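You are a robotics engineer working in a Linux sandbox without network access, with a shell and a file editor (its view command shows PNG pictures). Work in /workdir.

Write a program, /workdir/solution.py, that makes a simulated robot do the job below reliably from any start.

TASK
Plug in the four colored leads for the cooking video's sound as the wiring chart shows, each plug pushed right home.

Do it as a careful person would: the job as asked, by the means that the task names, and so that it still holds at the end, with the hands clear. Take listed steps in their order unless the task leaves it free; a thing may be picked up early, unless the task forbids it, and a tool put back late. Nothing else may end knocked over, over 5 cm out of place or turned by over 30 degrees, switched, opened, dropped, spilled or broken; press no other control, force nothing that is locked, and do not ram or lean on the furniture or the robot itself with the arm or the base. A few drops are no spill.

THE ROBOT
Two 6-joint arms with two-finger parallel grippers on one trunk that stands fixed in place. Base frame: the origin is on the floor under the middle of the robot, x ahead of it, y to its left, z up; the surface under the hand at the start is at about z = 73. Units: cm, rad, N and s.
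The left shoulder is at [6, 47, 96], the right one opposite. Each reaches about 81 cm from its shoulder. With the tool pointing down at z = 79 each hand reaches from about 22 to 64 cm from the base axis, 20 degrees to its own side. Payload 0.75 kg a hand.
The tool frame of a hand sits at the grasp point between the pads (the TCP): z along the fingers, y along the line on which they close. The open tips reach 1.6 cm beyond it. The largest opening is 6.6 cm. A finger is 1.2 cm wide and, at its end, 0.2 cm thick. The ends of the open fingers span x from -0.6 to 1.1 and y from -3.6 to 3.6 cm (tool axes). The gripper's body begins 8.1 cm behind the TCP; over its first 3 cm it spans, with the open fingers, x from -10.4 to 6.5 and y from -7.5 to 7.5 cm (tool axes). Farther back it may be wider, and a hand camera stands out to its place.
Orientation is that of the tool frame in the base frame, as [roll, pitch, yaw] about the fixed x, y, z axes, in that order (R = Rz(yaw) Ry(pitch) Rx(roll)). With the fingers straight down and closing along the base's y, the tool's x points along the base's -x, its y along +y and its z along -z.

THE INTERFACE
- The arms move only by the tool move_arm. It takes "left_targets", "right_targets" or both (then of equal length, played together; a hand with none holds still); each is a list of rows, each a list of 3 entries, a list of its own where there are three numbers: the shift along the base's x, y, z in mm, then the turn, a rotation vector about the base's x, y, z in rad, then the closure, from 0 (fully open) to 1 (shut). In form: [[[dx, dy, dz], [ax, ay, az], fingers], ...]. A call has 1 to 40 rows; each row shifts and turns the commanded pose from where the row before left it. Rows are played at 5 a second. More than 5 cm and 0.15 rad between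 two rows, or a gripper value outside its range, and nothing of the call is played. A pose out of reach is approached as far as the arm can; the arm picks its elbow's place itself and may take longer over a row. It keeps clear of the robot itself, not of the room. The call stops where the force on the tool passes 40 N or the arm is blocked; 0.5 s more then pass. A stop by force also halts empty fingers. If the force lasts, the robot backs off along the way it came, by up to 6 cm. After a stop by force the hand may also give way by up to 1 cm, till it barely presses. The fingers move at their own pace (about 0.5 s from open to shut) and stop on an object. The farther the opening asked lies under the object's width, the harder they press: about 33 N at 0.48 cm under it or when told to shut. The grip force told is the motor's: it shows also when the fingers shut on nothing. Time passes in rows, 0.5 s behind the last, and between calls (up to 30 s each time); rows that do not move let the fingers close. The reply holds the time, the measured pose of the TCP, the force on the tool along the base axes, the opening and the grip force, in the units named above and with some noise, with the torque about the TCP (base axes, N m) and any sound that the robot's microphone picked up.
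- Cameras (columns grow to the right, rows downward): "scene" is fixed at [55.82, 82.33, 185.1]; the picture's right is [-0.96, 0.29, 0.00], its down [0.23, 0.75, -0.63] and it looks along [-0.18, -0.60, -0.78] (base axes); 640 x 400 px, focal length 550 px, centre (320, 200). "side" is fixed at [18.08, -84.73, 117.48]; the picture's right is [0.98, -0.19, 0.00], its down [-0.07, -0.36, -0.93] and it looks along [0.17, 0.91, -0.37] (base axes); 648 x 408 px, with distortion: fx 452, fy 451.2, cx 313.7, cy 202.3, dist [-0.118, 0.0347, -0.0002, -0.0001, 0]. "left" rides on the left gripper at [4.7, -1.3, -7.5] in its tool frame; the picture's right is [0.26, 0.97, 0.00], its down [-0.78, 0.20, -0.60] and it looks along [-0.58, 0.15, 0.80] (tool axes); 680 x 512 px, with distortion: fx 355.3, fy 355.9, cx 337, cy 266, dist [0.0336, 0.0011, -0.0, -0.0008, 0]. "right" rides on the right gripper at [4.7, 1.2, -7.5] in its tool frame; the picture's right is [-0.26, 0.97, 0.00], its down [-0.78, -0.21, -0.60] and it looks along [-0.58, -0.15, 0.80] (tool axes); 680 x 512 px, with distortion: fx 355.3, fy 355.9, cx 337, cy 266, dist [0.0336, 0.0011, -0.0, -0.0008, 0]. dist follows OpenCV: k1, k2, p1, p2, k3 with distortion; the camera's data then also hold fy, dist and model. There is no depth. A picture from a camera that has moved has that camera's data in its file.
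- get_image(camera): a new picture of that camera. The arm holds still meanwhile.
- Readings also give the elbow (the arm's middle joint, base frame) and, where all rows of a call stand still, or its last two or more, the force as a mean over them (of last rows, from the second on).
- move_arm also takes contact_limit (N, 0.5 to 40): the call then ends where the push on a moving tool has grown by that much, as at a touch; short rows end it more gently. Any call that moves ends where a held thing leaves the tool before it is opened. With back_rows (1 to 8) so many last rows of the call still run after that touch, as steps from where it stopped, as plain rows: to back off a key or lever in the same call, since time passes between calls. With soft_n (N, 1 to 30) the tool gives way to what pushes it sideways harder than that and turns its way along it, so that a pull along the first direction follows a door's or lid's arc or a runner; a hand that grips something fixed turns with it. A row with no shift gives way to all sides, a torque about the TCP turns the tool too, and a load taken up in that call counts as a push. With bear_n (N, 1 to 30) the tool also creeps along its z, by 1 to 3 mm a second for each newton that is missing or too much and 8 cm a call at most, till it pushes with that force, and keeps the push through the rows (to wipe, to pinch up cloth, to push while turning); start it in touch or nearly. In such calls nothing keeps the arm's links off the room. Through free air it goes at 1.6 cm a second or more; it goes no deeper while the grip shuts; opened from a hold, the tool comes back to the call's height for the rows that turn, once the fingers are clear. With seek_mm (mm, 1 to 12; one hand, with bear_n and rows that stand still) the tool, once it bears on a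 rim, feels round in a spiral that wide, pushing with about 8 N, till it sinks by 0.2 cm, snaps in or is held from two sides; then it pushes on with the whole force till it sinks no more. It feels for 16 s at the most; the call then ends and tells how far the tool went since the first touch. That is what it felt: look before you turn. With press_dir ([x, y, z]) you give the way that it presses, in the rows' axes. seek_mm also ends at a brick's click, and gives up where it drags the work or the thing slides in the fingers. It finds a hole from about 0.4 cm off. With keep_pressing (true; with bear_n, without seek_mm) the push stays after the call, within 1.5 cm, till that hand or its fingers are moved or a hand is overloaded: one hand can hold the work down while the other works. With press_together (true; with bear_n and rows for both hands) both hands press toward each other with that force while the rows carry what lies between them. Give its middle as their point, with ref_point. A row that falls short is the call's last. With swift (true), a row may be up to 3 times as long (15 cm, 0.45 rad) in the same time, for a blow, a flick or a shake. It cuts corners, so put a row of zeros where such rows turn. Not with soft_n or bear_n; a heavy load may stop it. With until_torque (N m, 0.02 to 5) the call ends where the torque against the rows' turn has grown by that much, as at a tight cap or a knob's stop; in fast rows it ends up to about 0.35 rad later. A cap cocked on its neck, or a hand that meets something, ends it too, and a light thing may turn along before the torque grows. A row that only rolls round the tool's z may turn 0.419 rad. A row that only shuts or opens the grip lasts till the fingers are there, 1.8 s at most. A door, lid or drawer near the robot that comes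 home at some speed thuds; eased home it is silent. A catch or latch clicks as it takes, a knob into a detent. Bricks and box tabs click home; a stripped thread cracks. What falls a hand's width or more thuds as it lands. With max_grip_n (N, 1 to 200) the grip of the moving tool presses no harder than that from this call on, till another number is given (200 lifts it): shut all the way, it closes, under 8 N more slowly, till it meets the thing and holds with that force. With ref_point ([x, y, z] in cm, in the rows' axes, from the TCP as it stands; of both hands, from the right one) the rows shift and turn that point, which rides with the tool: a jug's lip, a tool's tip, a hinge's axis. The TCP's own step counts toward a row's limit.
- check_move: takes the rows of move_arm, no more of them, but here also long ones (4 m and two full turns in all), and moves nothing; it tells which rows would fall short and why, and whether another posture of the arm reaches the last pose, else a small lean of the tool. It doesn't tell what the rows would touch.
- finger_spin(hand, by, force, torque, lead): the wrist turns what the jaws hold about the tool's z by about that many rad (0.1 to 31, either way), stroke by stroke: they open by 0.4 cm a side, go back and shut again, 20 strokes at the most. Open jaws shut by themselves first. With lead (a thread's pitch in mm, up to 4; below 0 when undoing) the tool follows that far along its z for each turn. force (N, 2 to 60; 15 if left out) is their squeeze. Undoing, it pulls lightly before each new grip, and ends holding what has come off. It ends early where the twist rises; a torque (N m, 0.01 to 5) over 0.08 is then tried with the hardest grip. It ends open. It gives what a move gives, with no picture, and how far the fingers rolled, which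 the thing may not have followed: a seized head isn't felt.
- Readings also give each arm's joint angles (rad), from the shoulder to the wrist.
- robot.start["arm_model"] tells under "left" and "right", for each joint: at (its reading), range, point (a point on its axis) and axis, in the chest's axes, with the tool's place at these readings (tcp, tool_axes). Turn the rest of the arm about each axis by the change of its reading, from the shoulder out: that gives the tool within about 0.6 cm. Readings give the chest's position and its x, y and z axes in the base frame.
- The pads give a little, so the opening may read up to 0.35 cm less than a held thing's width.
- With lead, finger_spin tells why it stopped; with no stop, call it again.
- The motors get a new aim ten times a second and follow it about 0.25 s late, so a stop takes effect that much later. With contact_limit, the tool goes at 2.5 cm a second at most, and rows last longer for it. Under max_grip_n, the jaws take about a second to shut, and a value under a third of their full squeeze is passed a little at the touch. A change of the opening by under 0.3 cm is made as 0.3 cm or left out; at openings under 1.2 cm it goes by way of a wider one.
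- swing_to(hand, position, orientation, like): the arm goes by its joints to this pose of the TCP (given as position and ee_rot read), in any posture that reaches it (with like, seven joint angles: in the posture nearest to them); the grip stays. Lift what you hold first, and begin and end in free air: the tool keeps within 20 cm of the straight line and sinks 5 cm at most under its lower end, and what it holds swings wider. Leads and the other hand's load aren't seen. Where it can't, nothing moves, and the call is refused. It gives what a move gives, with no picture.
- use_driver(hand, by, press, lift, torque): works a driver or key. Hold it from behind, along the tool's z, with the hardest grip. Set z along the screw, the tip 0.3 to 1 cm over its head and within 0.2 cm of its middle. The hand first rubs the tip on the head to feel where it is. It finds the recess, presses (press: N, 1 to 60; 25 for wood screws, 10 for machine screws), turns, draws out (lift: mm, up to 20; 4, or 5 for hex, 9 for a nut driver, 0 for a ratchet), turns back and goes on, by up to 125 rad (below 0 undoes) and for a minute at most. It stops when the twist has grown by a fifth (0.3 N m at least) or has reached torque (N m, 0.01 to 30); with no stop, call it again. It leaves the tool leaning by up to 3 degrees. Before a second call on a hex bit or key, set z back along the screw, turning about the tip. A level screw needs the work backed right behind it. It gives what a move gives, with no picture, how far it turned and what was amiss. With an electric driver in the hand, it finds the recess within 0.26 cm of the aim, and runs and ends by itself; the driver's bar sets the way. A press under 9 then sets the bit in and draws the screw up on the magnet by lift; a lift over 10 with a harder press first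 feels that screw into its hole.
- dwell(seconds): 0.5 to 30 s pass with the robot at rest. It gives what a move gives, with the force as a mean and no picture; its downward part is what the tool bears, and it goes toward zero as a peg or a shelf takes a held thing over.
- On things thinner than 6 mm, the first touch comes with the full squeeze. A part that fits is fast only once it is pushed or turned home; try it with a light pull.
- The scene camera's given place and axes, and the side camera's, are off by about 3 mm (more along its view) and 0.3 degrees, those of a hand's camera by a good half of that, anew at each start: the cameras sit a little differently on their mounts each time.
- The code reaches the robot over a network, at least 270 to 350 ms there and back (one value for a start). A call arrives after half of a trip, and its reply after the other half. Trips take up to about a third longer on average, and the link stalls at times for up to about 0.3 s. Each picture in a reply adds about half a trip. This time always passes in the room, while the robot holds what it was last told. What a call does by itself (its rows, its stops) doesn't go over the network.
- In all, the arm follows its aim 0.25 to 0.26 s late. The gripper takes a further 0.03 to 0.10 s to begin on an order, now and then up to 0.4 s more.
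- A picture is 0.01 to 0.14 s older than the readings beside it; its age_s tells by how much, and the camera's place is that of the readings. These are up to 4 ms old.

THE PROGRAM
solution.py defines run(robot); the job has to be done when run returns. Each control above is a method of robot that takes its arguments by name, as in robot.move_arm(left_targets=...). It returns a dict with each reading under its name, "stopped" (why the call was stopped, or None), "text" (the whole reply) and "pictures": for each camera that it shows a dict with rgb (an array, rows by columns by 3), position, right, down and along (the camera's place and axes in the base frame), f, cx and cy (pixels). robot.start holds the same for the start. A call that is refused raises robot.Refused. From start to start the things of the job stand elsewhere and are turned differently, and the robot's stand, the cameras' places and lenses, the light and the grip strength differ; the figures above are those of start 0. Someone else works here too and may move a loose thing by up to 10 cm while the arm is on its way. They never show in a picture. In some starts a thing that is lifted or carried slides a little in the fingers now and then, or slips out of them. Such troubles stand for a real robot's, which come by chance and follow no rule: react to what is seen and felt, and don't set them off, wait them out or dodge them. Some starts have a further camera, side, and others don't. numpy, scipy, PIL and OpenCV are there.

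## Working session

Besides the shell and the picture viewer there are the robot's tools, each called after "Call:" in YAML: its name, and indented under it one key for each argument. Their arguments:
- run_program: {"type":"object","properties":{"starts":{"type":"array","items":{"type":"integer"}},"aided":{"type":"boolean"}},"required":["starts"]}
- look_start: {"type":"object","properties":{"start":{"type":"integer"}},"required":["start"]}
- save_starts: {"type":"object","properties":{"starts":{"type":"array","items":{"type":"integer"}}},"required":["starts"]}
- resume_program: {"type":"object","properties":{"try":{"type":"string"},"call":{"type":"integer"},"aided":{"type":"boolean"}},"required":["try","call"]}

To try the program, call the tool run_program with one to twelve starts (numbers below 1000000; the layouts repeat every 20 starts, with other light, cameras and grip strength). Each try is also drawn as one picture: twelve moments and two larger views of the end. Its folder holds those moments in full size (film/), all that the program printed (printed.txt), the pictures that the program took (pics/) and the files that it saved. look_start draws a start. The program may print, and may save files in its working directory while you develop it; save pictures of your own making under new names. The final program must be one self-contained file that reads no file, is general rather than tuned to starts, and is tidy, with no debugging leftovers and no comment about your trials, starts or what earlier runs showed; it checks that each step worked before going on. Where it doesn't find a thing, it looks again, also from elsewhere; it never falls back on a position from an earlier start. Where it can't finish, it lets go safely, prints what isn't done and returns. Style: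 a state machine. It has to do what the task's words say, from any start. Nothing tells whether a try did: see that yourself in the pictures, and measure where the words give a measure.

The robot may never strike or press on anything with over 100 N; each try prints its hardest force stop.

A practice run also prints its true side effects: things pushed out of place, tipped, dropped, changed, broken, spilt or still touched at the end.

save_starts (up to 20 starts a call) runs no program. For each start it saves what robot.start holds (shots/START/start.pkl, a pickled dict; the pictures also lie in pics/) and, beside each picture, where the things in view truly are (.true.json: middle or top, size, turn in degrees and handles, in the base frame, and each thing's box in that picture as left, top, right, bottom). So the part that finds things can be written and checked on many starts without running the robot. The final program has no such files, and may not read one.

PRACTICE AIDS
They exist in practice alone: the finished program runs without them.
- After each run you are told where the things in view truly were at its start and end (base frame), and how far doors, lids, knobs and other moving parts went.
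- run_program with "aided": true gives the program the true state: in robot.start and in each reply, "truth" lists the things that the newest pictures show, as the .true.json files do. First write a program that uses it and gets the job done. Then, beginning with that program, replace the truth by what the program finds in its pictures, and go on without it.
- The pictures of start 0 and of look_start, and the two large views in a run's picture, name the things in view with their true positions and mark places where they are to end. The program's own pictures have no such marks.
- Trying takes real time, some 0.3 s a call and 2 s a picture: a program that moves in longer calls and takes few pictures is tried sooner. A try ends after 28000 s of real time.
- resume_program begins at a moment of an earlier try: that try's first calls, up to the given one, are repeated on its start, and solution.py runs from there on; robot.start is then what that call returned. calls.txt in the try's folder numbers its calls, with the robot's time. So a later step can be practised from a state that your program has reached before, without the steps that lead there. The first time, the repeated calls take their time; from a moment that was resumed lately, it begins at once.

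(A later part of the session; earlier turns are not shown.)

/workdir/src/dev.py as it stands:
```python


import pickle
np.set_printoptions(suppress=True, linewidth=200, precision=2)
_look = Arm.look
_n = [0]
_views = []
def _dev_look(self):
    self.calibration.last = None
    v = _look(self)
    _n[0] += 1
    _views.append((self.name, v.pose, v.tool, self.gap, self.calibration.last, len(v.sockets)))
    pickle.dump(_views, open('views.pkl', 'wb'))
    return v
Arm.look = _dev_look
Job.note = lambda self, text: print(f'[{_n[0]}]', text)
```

```bash
cd /workdir && ls && cat build.sh && wc -l src/*.py && cat src/core.py src/vision.py
```

```text
ba.py
build.sh
colstat.py
dv.py
f1.py
f2.py
g2.py
g3.py
g4.py
g5.py
geo.py
kin.py
mont.py
off.py
ov.py
pics
plugs0.pkl
ringdet.py
rings0.pkl
runs
rv.py
sfm.py
shots
solution.py
src
start0
t1.py
t2.py
t3.py
t4.py
t5.py
t6.py
true0.pkl
v
cd /workdir; cat src/core.py src/vision.py src/calib.py src/arm.py src/plan.py src/job.py > solution.py; [ "$1" = dev ] && cat src/dev.py >> solution.py; python3 -c "import solution"
  206 src/arm.py
  141 src/calib.py
   90 src/core.py
   16 src/dev.py
   60 src/exp.py
  338 src/job.py
   60 src/plan.py
  218 src/vision.py
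 1129 total
import numpy as np
import cv2

# The bench frame: origin on the bench top under the mixer's MIC 1 socket, x into the
# sockets, y to the left along their row, z up.  Lengths in cm.
SOCKET_Z = 4.7
SOCKETS = {  # name: (y, diameter of the metal ring, colour of the housing)
    "red microphone OUT": (20.9, 1.75, "red"),
    "blue microphone OUT": (9.98, 1.75, "blue"),
    "mixer MIC 1": (0.0, 1.75, "grey"),
    "mixer MIC 2": (-5.0, 1.75, "grey"),
    "mixer PHONES": (-10.0, 1.37, "grey"),
    "mixer LINE": (-15.0, 1.37, "grey"),
    "mixer POWER": (-20.0, 1.37, "grey"),
    "monitor AUDIO": (-29.29, 1.37, "grey"),
    "monitor PHONES": (-34.08, 1.37, "grey"),
    "battery 12 V": (-43.65, 1.37, "orange"),
}
WIRING = {
    "red": ("red microphone OUT", "mixer MIC 1"),
    "blue": ("blue microphone OUT", "mixer MIC 2"),
    "green": ("mixer LINE", "monitor AUDIO"),
    "yellow": ("mixer POWER", "battery 12 V"),
}
RINGS = np.array([[0.0, y, SOCKET_Z] for y, _, _ in SOCKETS.values()])
RING_WIDTHS = np.array([width for _, width, _ in SOCKETS.values()])
HOUSINGS = [colour for _, _, colour in SOCKETS.values()]
WOOD = np.array([0.35, -0.38], np.float32)  # log(red / green) and log(blue / green) of the bench top
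WIDEST = 6.6
JOINTS = [0, 1, 3, 4, 5, 6]
PLAY = np.array([5.0, 11.5, 8.0, 2.2, 2.0, 4.0]) * 1e-3  # rad by which friction lets each joint trail its aim
STIFFNESS = np.array([90.0, 165.0, 320.0, 43.0, 68.0, 30.0])  # N m per rad


def rot(vector):
    return cv2.Rodrigues(np.asarray(vector, float))[0]


def rotvec(R):
    return cv2.Rodrigues(np.ascontiguousarray(R))[0].ravel()


def frame(R=np.eye(3), p=(0, 0, 0)):
    T = np.eye(4)
    T[:3, :3], T[:3, 3] = R, p
    return T


def inverse(T):
    return frame(T[:3, :3].T, -T[:3, :3].T @ T[:3, 3])


def apply(T, points):
    return np.asarray(points, float) @ T[:3, :3].T + T[:3, 3]


def shifted(T, shift):
    return frame(T[:3, :3], T[:3, 3] + shift)


def turn_about(point, vector):
    R = rot(vector)
    return frame(R, point - R @ point)


def difference(A, B):
    """Shift and turn that lead from pose A to pose B."""
    return np.r_[B[:3, 3] - A[:3, 3], rotvec(B[:3, :3] @ A[:3, :3].T)]


def attitude(tilt, yaw=0.0, roll=0.0):
    """Fingers down, leaning forward by tilt; rolled about the heading, which is yaw (degrees)."""
    tilt, yaw, roll = np.radians([tilt, yaw, roll])
    return rot([0, 0, yaw]) @ rot([roll, 0, 0]) @ rot([0, -tilt, 0]) @ np.diag([-1.0, 1.0, -1.0])


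def camera_pose(picture):
    axes = np.array([picture["right"], picture["down"], picture["along"]], float).T
    return frame(rot(rotvec(axes)), picture["position"])


def corners(xs, ys, zs):
    return np.array([(x, y, z) for x in xs for y in ys for z in zs], float)


def finger(side, gap):
    """Corners of one finger in the tool frame."""
    inner = gap / 2
    return np.r_[corners((-0.6, 1.1), (inner, inner + 0.3), (1.6,)),
                 corners((-2.2, 2.7), (inner, inner + 2.2), (-5.0,))] * [1, side, 1]


def colour_margins(smooth):
    """By how much each pixel has each colour (above 0: it has it), with the wooden top as the reference."""
    logs = np.log(smooth + 8)
    chroma = logs[..., ::2] - logs[..., 1:2]
    few, wood = chroma[::4, ::4], WOOD
    for _ in range(4):
        near = np.linalg.norm(few - wood, axis=2) < 0.17
        if near.sum() > 200:
            wood = np.median(few[near], 0)
    red, blue = np.moveaxis(chroma - np.clip(wood - WOOD, -0.15, 0.15), 2, 0)
    brightness = float(np.median(smooth[::4, ::4, 0][near])) if near.any() else 120.0
    return {
        "red": np.minimum(red + 0.9 * blue - 0.3, red - 0.25),
        "blue": blue - red - 0.35,
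        "green": np.minimum(-red - 0.15, -blue - 0.1),
        "yellow": np.minimum(-blue - 0.7 * red - 0.42, red + 0.2),
        "orange": np.minimum(red - 0.45, -blue - 0.3),
        "black": 0.55 - smooth.max(2) / brightness,
    }


def sample(image, pixels):
    grid = np.asarray(pixels, np.float32)
    values = cv2.remap(image, grid.reshape(len(grid), -1, 2), None, cv2.INTER_LINEAR, borderMode=cv2.BORDER_CONSTANT)
    return values.reshape(grid.shape[:-1] + image.shape[2:])


class View:
    """A picture of a hand's camera, free of distortion, with its pose in the bench frame."""

    def __init__(self, picture, mount, gap):
        self.f = picture["f"]
        self.K = np.array([[self.f, 0, picture["cx"]], [0, picture.get("fy", self.f), picture["cy"]], [0, 0, 1.0]])
        distortion = np.asarray(picture.get("dist", np.zeros(5)), float)
        self.rgb = cv2.undistort(picture["rgb"], self.K, distortion)
        self.smooth = cv2.GaussianBlur(self.rgb.astype(np.float32), (0, 0), 0.8)
        self.margins = colour_margins(self.smooth)
        self.free = cv2.erode(cv2.undistort(np.ones(self.rgb.shape[:2], np.float32), self.K, distortion), np.ones((7, 7)), borderValue=0)
        for side in (1, -1):
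            cv2.fillConvexPoly(self.free, cv2.convexHull(self.project(finger(side, gap), mount).astype(np.int32)), 0)
        self.pose = self.q = None

    def has(self, colour):
        return np.clip(0.5 + self.margins[colour] / 0.2, 0, 1)

    def tinged(self, colour):
        return np.clip(1 + self.margins[colour] / 0.22, 0, 1)

    def project(self, points, pose=None):
        local = apply(inverse(self.pose if pose is None else pose), points) @ self.K.T
        return local[..., :2] / np.maximum(local[..., 2:], 0.5)

    def depth(self, points):
        return apply(inverse(self.pose), points)[..., 2]

    def shows(self, points):
        """Whether each point lies in the picture and clear of the fingers."""
        return sample(self.free, self.project(np.reshape(points, (-1, 3)))).ravel() > 0.9

    def on_level(self, pixels, z):
        rays = np.c_[pixels, np.ones(len(pixels))] @ np.linalg.inv(self.K).T @ self.pose[:3, :3].T
        return self.pose[:3, 3] + rays * ((z - self.pose[2, 3]) / np.minimum(rays[:, 2:], -1e-3))


class Plug:
    """The shape of a lead's plugs.  Plug frame: origin in the body's middle, x toward the pin."""

    LYING = [1.0, 1.0, 0.1, 0.02, 0.04, 0.3]
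    HELD = [0.5, 0.3, 0.3, 0.02, 0.15, 0.015]
    SEATED = [1.0, 0.15, 0.05, 0.3, 0.02, 0.02]

    def __init__(self, colour, width, pin, pin_width):
        self.colour, self.width, self.pin = colour, width, pin
        half, radius = np.array([3.0, width, width]) / 2, 0.31
        self.tip = np.array([half[0] + pin, 0, 0])
        ball = corners(*[(0, 0.45, 1)] * 3)
        ball = ball[ball.max(1) == 1]
        ball /= np.linalg.norm(ball, axis=1, keepdims=True)
        signs = corners(*[(-1, 1)] * 3)
        angles = np.arange(16) * np.pi / 8
        circle = np.c_[0 * angles, np.cos(angles), np.sin(angles)]
        self.box = (half - radius / 3) * signs
        self.parts = [((half - radius + radius * ball) * signs[:, None]).reshape(-1, 3),
                      np.r_[circle * 0.42 - [half[0], 0, 0], circle * 0.29 - [half[0] + 1, 0, 0]],
                      np.r_[circle * pin_width / 2 + [half[0], 0, 0], circle * pin_width / 2 + self.tip]]

    def outline(self, view, pose, held):
        """Points on the visible outlines of body (0), black sleeve (1) and pin (2), their normals and parts."""
        hulls, rows = [], []
        for part in self.parts:
            pixels = view.project(apply(pose, part)).astype(np.float32)
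            order = cv2.convexHull(pixels, returnPoints=False).ravel()
            hulls.append((part[np.r_[order, order[0]]], pixels[np.r_[order, order[0]]]))
        eye = apply(inverse(pose), view.pose[:3, 3])
        covers = [1, None, 0] if eye[0] < 0 else [2, 0, None]
        for k, ((points, pixels), cover) in enumerate(zip(hulls, covers)):
            steps = np.diff(pixels, axis=0)
            lengths = np.linalg.norm(steps, axis=1) + 1e-6
            along = np.r_[0, np.cumsum(lengths)]
            s = np.arange(0, along[-1], max(1.5, along[-1] / 120, view.f / view.depth(pose[:3, 3]) / 14))
            i = np.searchsorted(along, s, "right") - 1
            t = ((s - along[i]) / lengths[i])[:, None]
            on, normals = points[i] + t * (points[i + 1] - points[i]), (steps / lengths[:, None])[i, ::-1] * [1, -1]
            seen = np.array([cover is None or cv2.pointPolygonTest(hulls[cover][1], tuple(pixel), True) < -1.5
                             for pixel in (pixels[i] + t * steps[i]).tolist()])
            if held and k == 0:
                seen &= (on[:, 1] * np.sign(eye[1]) < 0.3) | (np.abs(on[:, 0]) > 1.17)
            rows.append(np.c_[on, normals, np.full(len(s), k)][seen])
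        rows = np.concatenate(rows)
        return rows[:, :3], rows[:, 3:5], rows[:, 5].astype(int)

    def edge_strengths(self, view, pixels, normals, parts, reach):
        """Along each normal: the offsets, the slope of the picture, and how like the part's edge it is."""
        steps = np.arange(-reach - 2, reach + 2.1, 0.5)
        lines = pixels[:, None] + steps[:, None] * normals[:, None]
        colours, own, black = (sample(image, lines) for image in (view.smooth, view.tinged(self.colour), view.tinged("black")))
        slope = np.linalg.norm(colours[:, 5:-3] - colours[:, 3:-5], axis=2)
        gates = np.stack([own[:, :-8] * (1 - 0.6 * own[:, 8:]),
                          black[:, :-8] * (colours[:, 8:].max(2) > colours[:, :-8].max(2)),
                          np.full(slope.shape, 0.6 if reach <= 3 else 0.0)])
        return steps[4:-4], slope, slope * gates[parts, np.arange(len(parts))]

    def refine(self, view, pose, expected, spread, reaches=(7, 5, 4, 3, 3)):
        """Fit the outline, tied to the expected pose by spread (cm and rad, plug axes): pose, share that fits."""
        stiffness = np.diag(1 / np.asarray(spread, float) ** 2)
        nudges = [frame(rot(d[3:]), d[:3]) for d in np.eye(6) * 1e-3]
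        for reach in reaches:
            points, normals, parts = self.outline(view, pose, spread is self.HELD)
            pixels = view.project(apply(pose, points))
            steps, slope, strength = self.edge_strengths(view, pixels, normals, parts, reach)
            strength = strength[:, 1:-1] * (slope[:, 1:-1] >= np.maximum(slope[:, :-2], slope[:, 2:]))
            rows, best = np.arange(len(parts)), np.argmax(strength * np.exp(-(steps[1:-1] / reach) ** 2), 1)
            before, top, after = (slope[rows, best + k] for k in range(3))
            offset = steps[1 + best] + 0.25 * np.clip((after - before) / np.maximum(2 * top - before - after, 1e-3), -1, 1)
            clear = np.clip((strength[rows, best] - 1.5) / 6, 0, 1)
            J = np.array([((view.project(apply(pose @ n, points)) - pixels) * normals).sum(1) for n in nudges]).T / 1e-3
            pull, d = difference(np.eye(4), inverse(pose) @ expected), np.zeros(6)
            for _ in range(5):
                weights = 0.5 * clear / (1 + ((offset - J @ d) / (reach / 2.5)) ** 2) ** 2
                d = np.linalg.solve(J.T * weights @ J + stiffness, J.T @ (weights * offset) + stiffness @ pull)
            pose = pose @ frame(rot(d[3:]), d[:3])
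        self.debug = (pixels + normals * offset[:, None], clear, parts, offset - J @ d)
        return pose, np.mean(((np.abs(offset - J @ d) < 1.5) & (clear > 0.2))[parts < 2])

    def near(self, view, expected, spread):
        """The plug near an expected pose, held or seated, from where it may have slid or tipped: pose, share that fits."""
        held, span = spread is self.HELD, 45
        pitches = np.radians(range(-35, 36, 5)) if held else [0.0]
        slope_x, slope_y = (cv2.Sobel(view.smooth, cv2.CV_32F, k, 1 - k) / 8 for k in (1, 0))
        maps = {}
        for k in range(16):
            n = np.array([np.cos(k * np.pi / 8), np.sin(k * np.pi / 8)], np.float32)
            edge = cv2.dilate(np.minimum(np.linalg.norm(slope_x * n[0] + slope_y * n[1], axis=2) / 14, 1), np.ones((3, 3)))
            for part, colour in enumerate((self.colour, "black")):
                inner = cv2.warpAffine(view.tinged(colour), np.c_[np.eye(2), 3 * n], edge.shape[::-1])
                maps[part, k] = np.pad(edge * inner, 2 * span)
        guesses, ray = [], expected[:3, 3] - view.pose[:3, 3]
        for pitch in pitches:
            for farther in (-0.05, 0.0, 0.05):
                pose = shifted(expected @ frame(rot([0, pitch, 0])), farther * ray)
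                points, normals, parts = self.outline(view, pose, held)
                pixels = np.clip(np.round(view.project(apply(pose, points))), -span, np.add(view.free.shape[::-1], span - 1)).astype(int) + span
                ways = np.round(np.arctan2(normals[:, 1], normals[:, 0]) / (np.pi / 8)).astype(int) % 16
                score = np.mean([maps[part, way][v:v + 2 * span + 1, u:u + 2 * span + 1]
                                 for (u, v), way, part in zip(pixels, ways, parts) if part < 2], 0)
                _, top, _, (u, v) = cv2.minMaxLoc(score)
                shift = view.pose[:3, :2] @ [u - span, v - span] * view.depth(pose[:3, 3]) / view.f
                guesses.append((top, shifted(pose, shift)))
        guesses.sort(key=lambda guess: -guess[0])
        return max((self.refine(view, pose, expected, spread, (5, 4, 3, 3, 3)) for _, pose in guesses[:4]), key=lambda fit: fit[1])

    def likeness(self, view, poses):
        """For each pose, how well the colours in the picture suit a plug there (1 at best)."""
        probes = np.r_[self.box, [[-1.9, 0, 0], [-2.2, 0, 0], [-3.0, 0, 0]]]
        pixels = view.project(probes @ np.swapaxes(poses[:, :3, :3], 1, 2) + poses[:, None, :3, 3])
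        box, middle = pixels[:, :8], pixels[:, :8].mean(1, keepdims=True)
        angles = np.arange(16) * np.pi / 8
        outline = np.take_along_axis(box, np.argmax(box @ [np.cos(angles), np.sin(angles)], 1)[..., None], 1)
        sides = np.roll(outline, -1, 1) - outline
        weights = np.linalg.norm(sides, axis=2)
        weights = np.tile(weights / weights.sum(1, keepdims=True) / 3, 3)
        rim = np.concatenate([outline + k * sides for k in (0.17, 0.5, 0.83)], 1) - middle
        own = view.has(self.colour)
        inside = (sample(own, middle + 0.8 * rim) + sample(own, middle + 0.4 * rim)) / 2
        body = (weights * (inside - sample(own, middle + 1.25 * rim))).sum(1)
        sleeve = sample(view.has("black") * (1 - own) * view.free, pixels[:, 8:10]).mean(1)
        return 0.75 * body + 0.17 * sleeve + 0.08 * sample(own, pixels[:, 10:])[:, 0]

    def on_bench(self, view):
        """The plugs that lie on the bench in this view: pairs of a pose and whether it is seen whole and fits."""
        mask = cv2.morphologyEx((view.margins[self.colour] > 0).astype(np.uint8), cv2.MORPH_CLOSE, np.ones((3, 3)))
        inset = cv2.distanceTransform(mask, cv2.DIST_L2, 5)
        rows, columns = np.nonzero(inset > 2.5)
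        places = view.on_level(np.c_[columns, rows], self.width / 2)
        inset = inset[rows, columns] * view.depth(places) / view.f
        places = places[(inset > 0.4) & (inset < 1.3) & (np.abs(places[:, :2] - [-21, -10]) < [21, 65]).all(1)]
        places = np.unique(np.round(places[:, :2] / 0.3), axis=0)[:1000] * 0.3
        if not len(places):
            return []
        headings = np.array([frame(rot([0, 0, a]), [0, 0, self.width / 2]) for a in np.radians(range(0, 360, 12))])
        poses = np.tile(headings, (len(places), 1, 1))
        poses[:, :2, 3] = np.repeat(places, len(headings), 0)
        scores, found = self.likeness(view, poses), []
        while scores.max() > 0.45 and len(found) < 4:
            guess = poses[np.argmax(scores)]
            pose, share = self.refine(view, guess, guess, self.LYING)
            self.log.append((scores.max(), share))
            sure = share > 0.55 and scores.max() > 0.6 and view.shows(apply(pose, [[-2.6, 0, 0], [0, 0, 0], [2.2, 0, 0]])).all()
            found.append((pose if sure else guess, sure))
            scores[(np.abs(apply(inverse(guess), poses[:, :3, 3])[:, :2]) < [2.8, 1.2]).all(1)] = 0
        return found


Plug.log = []
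PLUGS = {plug.colour: plug for plug in (Plug("red", 1.5, 3.0, 0.58), Plug("blue", 1.5, 3.0, 0.58),
                                        Plug("green", 1.3, 1.4, 0.3), Plug("yellow", 1.3, 1.0, 0.45))}
```

```bash
cd /workdir && cat src/calib.py src/arm.py src/plan.py
```

```text
def find_rings(rgb):
    """Bright rings with a dark hole: rows of column, row, mean diameter."""
    zoom = 2
    grey = cv2.resize(cv2.GaussianBlur(rgb.min(2), (0, 0), 0.5), None, fx=zoom, fy=zoom, interpolation=cv2.INTER_CUBIC)
    hits = []
    for level in range(44, 236, 10):
        contours, tree = cv2.findContours((grey > level).astype(np.uint8), cv2.RETR_CCOMP, cv2.CHAIN_APPROX_NONE)
        for contour, (_, _, child, parent) in zip(contours, tree[0] if contours else []):
            if parent >= 0 or child < 0 or tree[0][child][0] >= 0 or not 40 < len(contour) < 450 or len(contours[child]) < 8:
                continue
            centre, axes, _ = cv2.fitEllipse(contour)
            hole, bore, _ = cv2.fitEllipse(contours[child])
            area, bore_share = np.pi / 4 * axes[0] * axes[1], bore[0] * bore[1] / (axes[0] * axes[1])
            if (abs(cv2.contourArea(contour) - area) < 0.025 * area and axes[0] > 0.35 * axes[1]
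                    and np.hypot(*np.subtract(centre, hole)) < 0.1 * axes[0] + 0.5
                    and 0.03 < bore_share < 0.42):
                hits.append([*(np.add(centre, 0.5) / zoom - 0.5), np.sqrt(axes[0] * axes[1]) / zoom, bore_share])
    hits, rings = np.reshape(hits, (-1, 4)), []
    while len(hits):
        same = np.hypot(*(hits[:, :2] - hits[0, :2]).T) < 3
        if same.sum() >= 2 and np.median(hits[same, 3]) < 0.32:
            rings.append(np.median(hits[same, :3], 0))
        hits = hits[~same]
    return np.reshape(rings, (-1, 3))


def housing_colour(view, ring):
    angles = np.arange(12) * np.pi / 6
    around = ring[:2] + 0.85 * ring[2] * np.c_[np.cos(angles), np.sin(angles)]
    return next((colour for colour in ("red", "blue", "orange") if np.median(sample(view.margins[colour], around)) > 0), "grey")


class Calibration:
    """Kalman filter on the socket rings: where the bench is, and how both arms' readings err."""

    def __init__(self):
        self.x = np.zeros(42)
        self.x[:3] = [-51.0, -9.0, -73.0]
        arm = [0.5] * 3 + [0.005] * 3 + [0.015, 0.012, 0.012, 0.05, 0.04, 0.04] + [0.17] * 3 + [0.004] * 3
        self.P = np.diag(np.array([5.0, 10.0, 0.2, 0.002, 0.002, 0.06] + arm + arm) ** 2)

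    def poses(self, arm, q, x=None):
        """Tool and camera in the bench frame, and the camera's derivative by the state."""
        x = self.x if x is None else x
        own = x[arm.slot]
        bench = frame(rot(x[3:6]), x[:3])
        base = bench @ shifted(turn_about(arm.shoulder, own[3:6]), own[:3])
        tool, axes, points = arm.forward(q + own[6:12], base)
        camera = tool @ arm.mount @ frame(rot(own[15:]), own[12:15])
        c, eye, zero = camera[:3, 3], np.eye(3), np.zeros((3, 3))

        def turning(axes, points):
            return np.r_[np.cross(axes, c - points).T, axes.T]

        G = np.zeros((6, len(x)))
        G[:, :6] = np.c_[np.r_[eye, zero], turning(eye, x[:3])]
        G[:, arm.slot] = np.c_[np.r_[eye, zero], turning(eye, points[1]), turning(axes, points),
                               np.r_[camera[:3, :3], zero], np.r_[zero, camera[:3, :3]]]
        return tool, camera, G

    def base(self, arm):
        own = self.x[arm.slot]
        return frame(rot(self.x[3:6]), self.x[:3]) @ shifted(turn_about(arm.shoulder, own[3:6]), own[:3])

    JITTER = np.diag(np.array([0.04] * 3 + [0.0012] * 3) ** 2)

    @staticmethod
    def pixel_slopes(view, camera, points):
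        centre = view.project(points, camera)
        moved = [frame(rot(d[3:]) @ camera[:3, :3], camera[:3, 3] + d[:3]) for d in np.eye(6) * 1e-4]
        return centre.ravel(), np.array([(view.project(points, m) - centre).ravel() for m in moved]).T / 1e-4

    def solve(self, arm, q, view, points, pixels):
        """The state that these rings lead to: misfit, state, covariance, camera pose."""
        x = self.x
        for _ in range(4):
            _, camera, G = self.poses(arm, q, x)
            expected, C = self.pixel_slopes(view, camera, points)
            H = C @ G
            S = H @ self.P @ H.T + C @ self.JITTER @ C.T + 0.3 ** 2 * np.eye(len(H))
            surprise = pixels.ravel() - expected + H @ (x - self.x)
            weighted = np.linalg.solve(S, surprise)
            x = self.x + self.P @ H.T @ weighted
        d = self.JITTER @ C.T @ weighted
        camera = self.poses(arm, q, x)[1]
        camera = frame(rot(d[3:]) @ camera[:3, :3], camera[:3, 3] + d[:3])
        return surprise @ weighted, x, self.P - self.P @ H.T @ np.linalg.solve(S, H @ self.P), camera

    def observe(self, arm, view):
        """Tell which ring is which, learn from them, and correct the view's pose.  Gives the sockets seen."""
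        rings = find_rings(view.rgb)
        housings = [housing_colour(view, ring) for ring in rings]
        _, camera, G = self.poses(arm, view.q)
        expected, C = self.pixel_slopes(view, camera, RINGS)
        doubt = C @ (G @ self.P @ G.T + self.JITTER) @ C.T + np.eye(len(C))
        pairs = []
        for i, j in np.ndindex(len(rings), len(RINGS)):
            rows = slice(2 * j, 2 * j + 2)
            off = rings[i, :2] - expected[rows]
            if off @ np.linalg.solve(doubt[rows, rows], off) < 40:
                pairs.append((i, j))

        def judge(chosen):
            seen, named = np.array(chosen).T
            misfit, x, P, camera = self.solve(arm, view.q, view, RINGS[named], rings[seen, :2])
            centres = view.project(RINGS[named], camera)
            spans = np.stack([view.project(RINGS[named] + d, camera) - centres for d in np.eye(3)[1:] * 0.01], 1)
            sizes = np.sqrt(np.abs(np.linalg.det(spans))) * 100 * RING_WIDTHS[named]
            odd = sum(housings[i] != HOUSINGS[j] for i, j in chosen) + 2 * np.sum(np.abs(rings[seen, 2] / sizes - 1) > 0.17)
            return 12 * (len(chosen) - odd) - misfit / 2, dict(chosen), x, P, camera

        readings = []
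        for seed in pairs:
            if any(reading[1].get(seed[0]) == seed[1] for reading in readings):
                continue
            reading = judge([seed])
            untried = list(pairs) if reading[0] > -6 else []
            while True:
                centres = view.project(RINGS, reading[4])
                misses = {(i, j): np.linalg.norm(rings[i, :2] - centres[j]) / rings[i, 2] for i, j in untried
                          if i not in reading[1] and j not in reading[1].values()}
                if min(misses.values(), default=9) > 1.5:
                    break
                pair = min(misses, key=misses.get)
                untried.remove(pair)
                reading = max(reading, judge([*reading[1].items(), pair]), key=lambda r: r[0])
            readings.append(reading)
        readings.sort(key=lambda r: -r[0])
        if not readings:
            return []
        score, names, x, P, camera = readings[0]
        rivals = [r[0] for r in readings if any(names.get(i, j) != j for i, j in r[1].items())]
        lost = np.trace(doubt) / len(doubt) > 400
        if score < max(rivals + [0]) + 4 or (lost and len(names) < 2):
            return []
        self.x, self.P = x, P
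        view.tool, view.pose = self.poses(arm, view.q)[0], camera
        self.last = (round(score, 1), [round(float(np.linalg.norm(rings[i, :2] - expected[2 * j:2 * j + 2])), 1) for i, j in names.items()])
        return [list(SOCKETS)[j] for j in names.values()]


def lattice(*spans, step=1.5):
    return corners(*[np.linspace(low, high, int(np.ceil((high - low) / step)) + 1) for low, high in spans])


FINGERS = np.concatenate([finger(side, 3.0)[:4] * (1 - t) + finger(side, 3.0)[4:] * t
                          for side in (1, -1) for t in np.linspace(0, 1, 6)])
HAND = np.r_[lattice((-2.2, 2.7), (-3.8, 3.8), (-8, -5.5)),  # finger roots
             lattice((-2.5, 2.7), (-7.5, 7.5), (-11, -8.1)),  # rail
             lattice((-9.9, -3), (-2.4, 2.4), (-14, -9.4)),  # bracket
             lattice((-10.8, -10.8), (-2.4, 2.4), (-12, -11.2)),
             lattice((3.5, 6.5), (-2.5, 2.5), (-9.5, -7)),  # camera
             lattice((-3, 3), (-3, 3), (-20, -11), step=3)]  # wrist
FIXTURES = np.array([
    [(0, -47, 0), (10, 24.2, 7.7)],  # housings
    [(-1.2, -48, 0), (10, 25, 1.5)],  # board
    [(3.2, -14.2, 0), (5.5, 0, 9.3)],  # knobs
    [(1.5, 19.2, 0), (4.8, 22.6, 19.2)],  # red microphone
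    [(1.5, 8.3, 0), (4.8, 11.7, 19.2)],  # blue microphone
    [(4.5, -37, 0), (8, -26.5, 14.2)],  # monitor's screen
    [(11, -90, 0), (30, 30, 35)],  # charts
    [(-25.2, -90, 0), (-19, -58.5, 10.6)],  # jars
    [(-14, -90, 0), (6, -64, 9)],  # rack
])


def clearance(points, boxes):
    outside = np.maximum(boxes[:, None, 0] - points, points - boxes[:, None, 1])
    return np.min(np.linalg.norm(np.maximum(outside, 0), axis=2) + np.minimum(outside.max(2), 0))


def between(start, goals, step, turn=0.1):
    """Poses along straight lines from start through the goals."""
    poses = []
    for goal in goals:
        d = difference(start, goal)
        n = int(max(1, np.ceil(np.linalg.norm(d[:3]) / step), np.ceil(np.linalg.norm(d[3:]) / turn)))
        poses += [frame(rot(k * d[3:]) @ start[:3, :3], start[:3, 3] + k * d[:3]) for k in np.arange(1, n + 1) / n]
        start = goal
    return poses


class Setback(Exception):
    """A step did not work out."""


class Arm:
    """One arm, commanded by true poses of its tool in the bench frame."""

    def __init__(self, robot, name, calibration):
        self.robot, self.name, self.calibration = robot, name, calibration
        self.side = 1 if name == "left" else -1
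        self.slot = slice(6, 24) if name == "left" else slice(24, 42)
        start, model = robot.start, robot.start["arm_model"][name]
        chest = frame(np.array(start["chest axes"]).T, np.round(start["chest position"], 1))
        self.axes = np.array(model["axis"])[JOINTS] @ chest[:3, :3].T
        self.axes /= np.linalg.norm(self.axes, axis=1, keepdims=True)
        self.points = apply(chest, np.array(model["point"])[JOINTS])
        self.home = chest @ frame(rot(rotvec(np.array(model["tool_axes"]).T)), model["tcp"])
        self.at = np.array(model["at"])[JOINTS]
        self.range = np.array(model["range"])[JOINTS]
        self.shoulder = self.points[1]
        self.slack = np.zeros(6)
        self.closure = 0.0
        self.centre = 0.0
        self.read(start)
        self.mount = inverse(self.reading) @ camera_pose(start["pictures"][name])

    def forward(self, q, base=np.eye(4)):
        T, axes, points = base, [], []
        for axis, point, angle in zip(self.axes, self.points, q - self.at):
            axes.append(T[:3, :3] @ axis)
            points.append(apply(T, point))
            T = T @ turn_about(point, axis * angle)
        return T @ self.home, np.array(axes), np.array(points)

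    def solve(self, goal, q, base=np.eye(4), rounds=20, damping=0.02):
        """Joint angles near q for this pose, and what is left of the way (cm)."""
        scale = np.array([1, 1, 1, 15, 15, 15.0])
        for _ in range(rounds):
            T, axes, points = self.forward(q, base)
            error = difference(T, goal) * scale
            if np.linalg.norm(error) < 0.003:
                break
            J = np.r_[np.cross(axes, T[:3, 3] - points).T, axes.T] * scale[:, None]
            step = np.linalg.solve(J.T @ J + damping * np.eye(6), J.T @ error)
            q = np.clip(q + step * min(1, 0.4 / (np.abs(step).max() + 1e-9)), *self.range.T)
        return q, np.linalg.norm(error)

    def joints_for(self, goal, q):
        """Joint readings at which the tool truly has this pose in the bench frame."""
        offsets = self.calibration.x[self.slot][6:12]
        q, miss = self.solve(goal, q + offsets, self.calibration.base(self))
        return q - offsets, miss

    def strain(self, poses, boxes=FIXTURES, q=np.array([0.8, 0.4, 1.7, 0.0, 0.9, 0.8])):
        """How near these poses come to the arm's limits or the boxes: 0 if far, infinite if too near."""
        rooms = [min(clearance(apply(pose, HAND), boxes), clearance(apply(pose, FINGERS), boxes) + 1.2) for pose in poses]
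        if min(rooms) < 0.7:
            return np.inf
        worst = 0.0
        for pose, room in zip(poses, rooms):
            q, miss = self.joints_for(pose, q)
            margins = np.array([(room - 0.7) / 1.5, (q[2] - 0.5) / 0.5, (q[4] - 0.2) / 0.3,
                                (np.minimum(q - self.range[:, 0], self.range[:, 1] - q).min() - 0.08) / 0.3])
            if miss > 0.05 or margins.min() < 0:
                return np.inf
            worst = max(worst, np.sum(np.maximum(1 - margins, 0) ** 2))
        return worst

    def read(self, reply):
        roll, pitch, yaw = reply[self.name + "_ee_rot"]
        self.reading = frame(rot([0, 0, yaw]) @ rot([0, pitch, 0]) @ rot([roll, 0, 0]), reply[self.name + "_position"])
        self.q = self.solve(self.reading, np.array(reply[self.name + "_joint angles"])[JOINTS], rounds=2, damping=20)[0]
        self.gap = reply[self.name + "_finger_gap"]
        self.wrench = np.r_[reply[self.name + "_wrist_force"], reply[self.name + "_ft_torque"]]

    @property
    def pose(self):
        return self.calibration.poses(self, self.q)[0]

    def play(self, rows, **options):
        reply = self.robot.move_arm(**{self.name + "_targets": rows}, **options)
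        self.read(reply)
        if reply["stopped"]:
            self.slack = np.zeros(6)
        return reply

    def still(self, count):
        return [[[0, 0, 0], [0, 0, 0], self.closure]] * count

    def move(self, *goals, step=3.0):
        """Straight through the given poses; each joint is aimed ahead by its friction play."""
        path = [self.q]
        for pose in between(self.pose, goals, step):
            path.append(self.joints_for(pose, path[-1])[0])
        slack, rows = self.slack, []
        aim = self.forward(self.q + slack)[0]
        for before, after in zip(path, path[1:]):
            slack = np.where(np.abs(after - before) > 4e-4, PLAY * np.sign(after - before), slack)
            following = self.forward(after + slack)[0]
            d, aim = difference(aim, following), following
            rows.append([list(d[:3] * 10), list(d[3:]), self.closure])
        for k in range(0, len(rows), 39):
            stopped = self.play(rows[k:k + 39] + self.still(1))["stopped"]
            if stopped:
                raise Setback(stopped)
        self.slack = np.where(np.abs(self.q - path[0]) > 0.002, slack, np.clip(path[-1] + slack - self.q, -PLAY, PLAY))
        if np.linalg.norm(difference(self.pose, goals[-1])[:3]) > 2:
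            self.slack = np.zeros(6)
            raise Setback("the arm did not get to its goal")

    def lead(self):
        """How far each joint's aim is ahead of it, by the torque of its motor."""
        T, axes, points = self.forward(self.q)
        return -np.c_[np.cross(axes, T[:3, 3] - points) / 100, axes] @ self.wrench / STIFFNESS

    def press(self, force, point):
        """Aim the joints so that they push along x at the point with this force (N), and load it in no other way."""
        _, axes, points = self.forward(self.q + self.calibration.x[self.slot][6:12], self.calibration.base(self))
        J = np.c_[np.cross(axes, point - points) / 100, axes]
        going = np.linalg.lstsq(J.T, np.eye(6)[0], rcond=None)[0]
        lead = J[:, 0] * force / STIFFNESS + PLAY * np.clip(going, -1, 1) * np.sign(force)
        aims = [self.forward(self.q + self.lead())[0]]
        aims += between(aims[0], [self.forward(self.q + lead)[0]], 0.7, 0.03)
        steps = [difference(before, after) for before, after in zip(aims, aims[1:])]
        reply = self.play([[list(d[:3] * 10), list(d[3:]), self.closure] for d in steps[:36]] + self.still(3))
        self.slack = np.clip(self.lead(), -PLAY, PLAY)
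        return reply

    def settle(self, goal, tolerance, tries=4):
        for _ in range(tries):
            d = difference(self.pose, goal)
            if np.linalg.norm(d[:3]) < tolerance and np.linalg.norm(d[3:]) < 0.015:
                break
            self.move(goal)

    def travel(self, goal, height, boxes=FIXTURES):
        """To the goal by way of at least this height, with a detour where the straight way is tight."""
        start, routes = self.pose, []
        for rise, back in [(0, 0), (0, 3), (4, 0), (4, 4), (0, 7), (10, 0), (10, 7), (16, 10)]:
            ups = [shifted(end, [0, 0, max(0, height + rise - end[2, 3])]) for end in (start, goal)]
            route = [ups[0], shifted(ups[0], [-back * (start[0, 3] > -14), 0, 0]),
                     shifted(ups[1], [-back * (goal[0, 3] > -14), 0, 0]), ups[1], goal]
            poses = [pose for pose in between(start, route, 3, 0.2) if np.abs(difference(start, pose)[:3]).max() > 1.5]
            strain = self.strain(poses + [goal], boxes, self.q)
            routes.append((strain + 0.03 * (rise + back), route))
            if strain < self.strain([goal], boxes) + 0.4:
                break
        strain, route = min(routes, key=lambda r: r[0])
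        if strain == np.inf:
            raise Setback("there is no free way to the goal")
        self.move(*[pose for before, pose in zip([start] + route, route) if pose is goal or not np.allclose(before, pose)])

    def open_to(self, gap):
        self.closure = float(np.clip(1 - gap / WIDEST, 0, 1))
        self.play(self.still(1))

    def look(self):
        picture = self.robot.get_image(camera=self.name)["pictures"][self.name]
        view = View(picture, self.mount, self.gap)
        view.q = self.solve(camera_pose(picture) @ inverse(self.mount), self.q, rounds=3, damping=20)[0]
        view.tool, view.pose, _ = self.calibration.poses(self, view.q)
        view.sockets = self.calibration.observe(self, view)
        return view


def heading(pose):
    return np.degrees(np.arctan2(pose[1, 0], pose[0, 0]))


def lying_at(plug, x, y, yaw):
    return frame(rot([0, 0, np.radians(yaw)]), [x, y, plug.width / 2])


def at_socket(plug, socket, depth, roll=0.0):
    """The plug's pose in line with the socket, its tip so deep in it."""
    return frame(rot([np.radians(roll), 0, 0]), [depth - plug.tip[0], SOCKETS[socket][0], SOCKET_Z])


def grasp_pose(lying, tilt, along=-0.2, aside=0.0):
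    """The tool's pose with its fingertips just over the bench on either side of the plug's body."""
    R = attitude(tilt, heading(lying))
    place = apply(lying, [along, aside, 0]) - R @ [0.1, 0, 1.1]
    return frame(R, [place[0], place[1], GRASP_HEIGHT + max(0, lying[2, 3] - 0.95)])


def pick_strain(arm, lying, tilt, boxes):
    grasp = grasp_pose(lying, tilt)
    return arm.strain([shifted(grasp, [0, 0, 5]), grasp], boxes)


def best_roll(arm, plug, socket, grip, boxes):
    """Strain and roll about the plug's axis of the easiest way to push it in with this grip."""
    ways = []
    for roll in (0, 12, -12, 24, -24, 36, -36):
        poses = [at_socket(plug, socket, depth, roll) @ inverse(grip) for depth in (-2.5, plug.pin)]
        ways.append((arm.strain(poses, boxes) + 0.4 * (roll / 30) ** 2, roll))
        if ways[-1][0] < 0.05 + 0.4 * (roll / 30) ** 2:
            break
    return min(ways)


def insert_strains(arms, plug, socket, boxes):
    """For each arm and tilt with which the plug can be pushed into the socket, the strain of it."""
    lying, strains = lying_at(plug, 0, 0, 0), {}
    for arm in arms:
        for tilt in TILTS:
            strain = best_roll(arm, plug, socket, inverse(grasp_pose(lying, tilt)) @ lying, boxes)[0]
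            if strain < np.inf:
                strains[arm, tilt] = strain + 0.3 * ((tilt - 29) / 15) ** 2
    return strains


def best_pick(lying, strains, boxes):
    """Strain, arm and tilt of the easiest way to take the plug straight from where it lies to its socket."""
    best = (np.inf, None, None)
    for (arm, tilt), strain in sorted(strains.items(), key=lambda item: item[1]):
        if strain < best[0]:
            best = min(best, (strain + pick_strain(arm, lying, tilt, boxes), arm, tilt), key=lambda way: way[0])
    return best


TILTS = (8, 15, 22, 29, 35, 41)
GRASP_HEIGHT = 2.1
```

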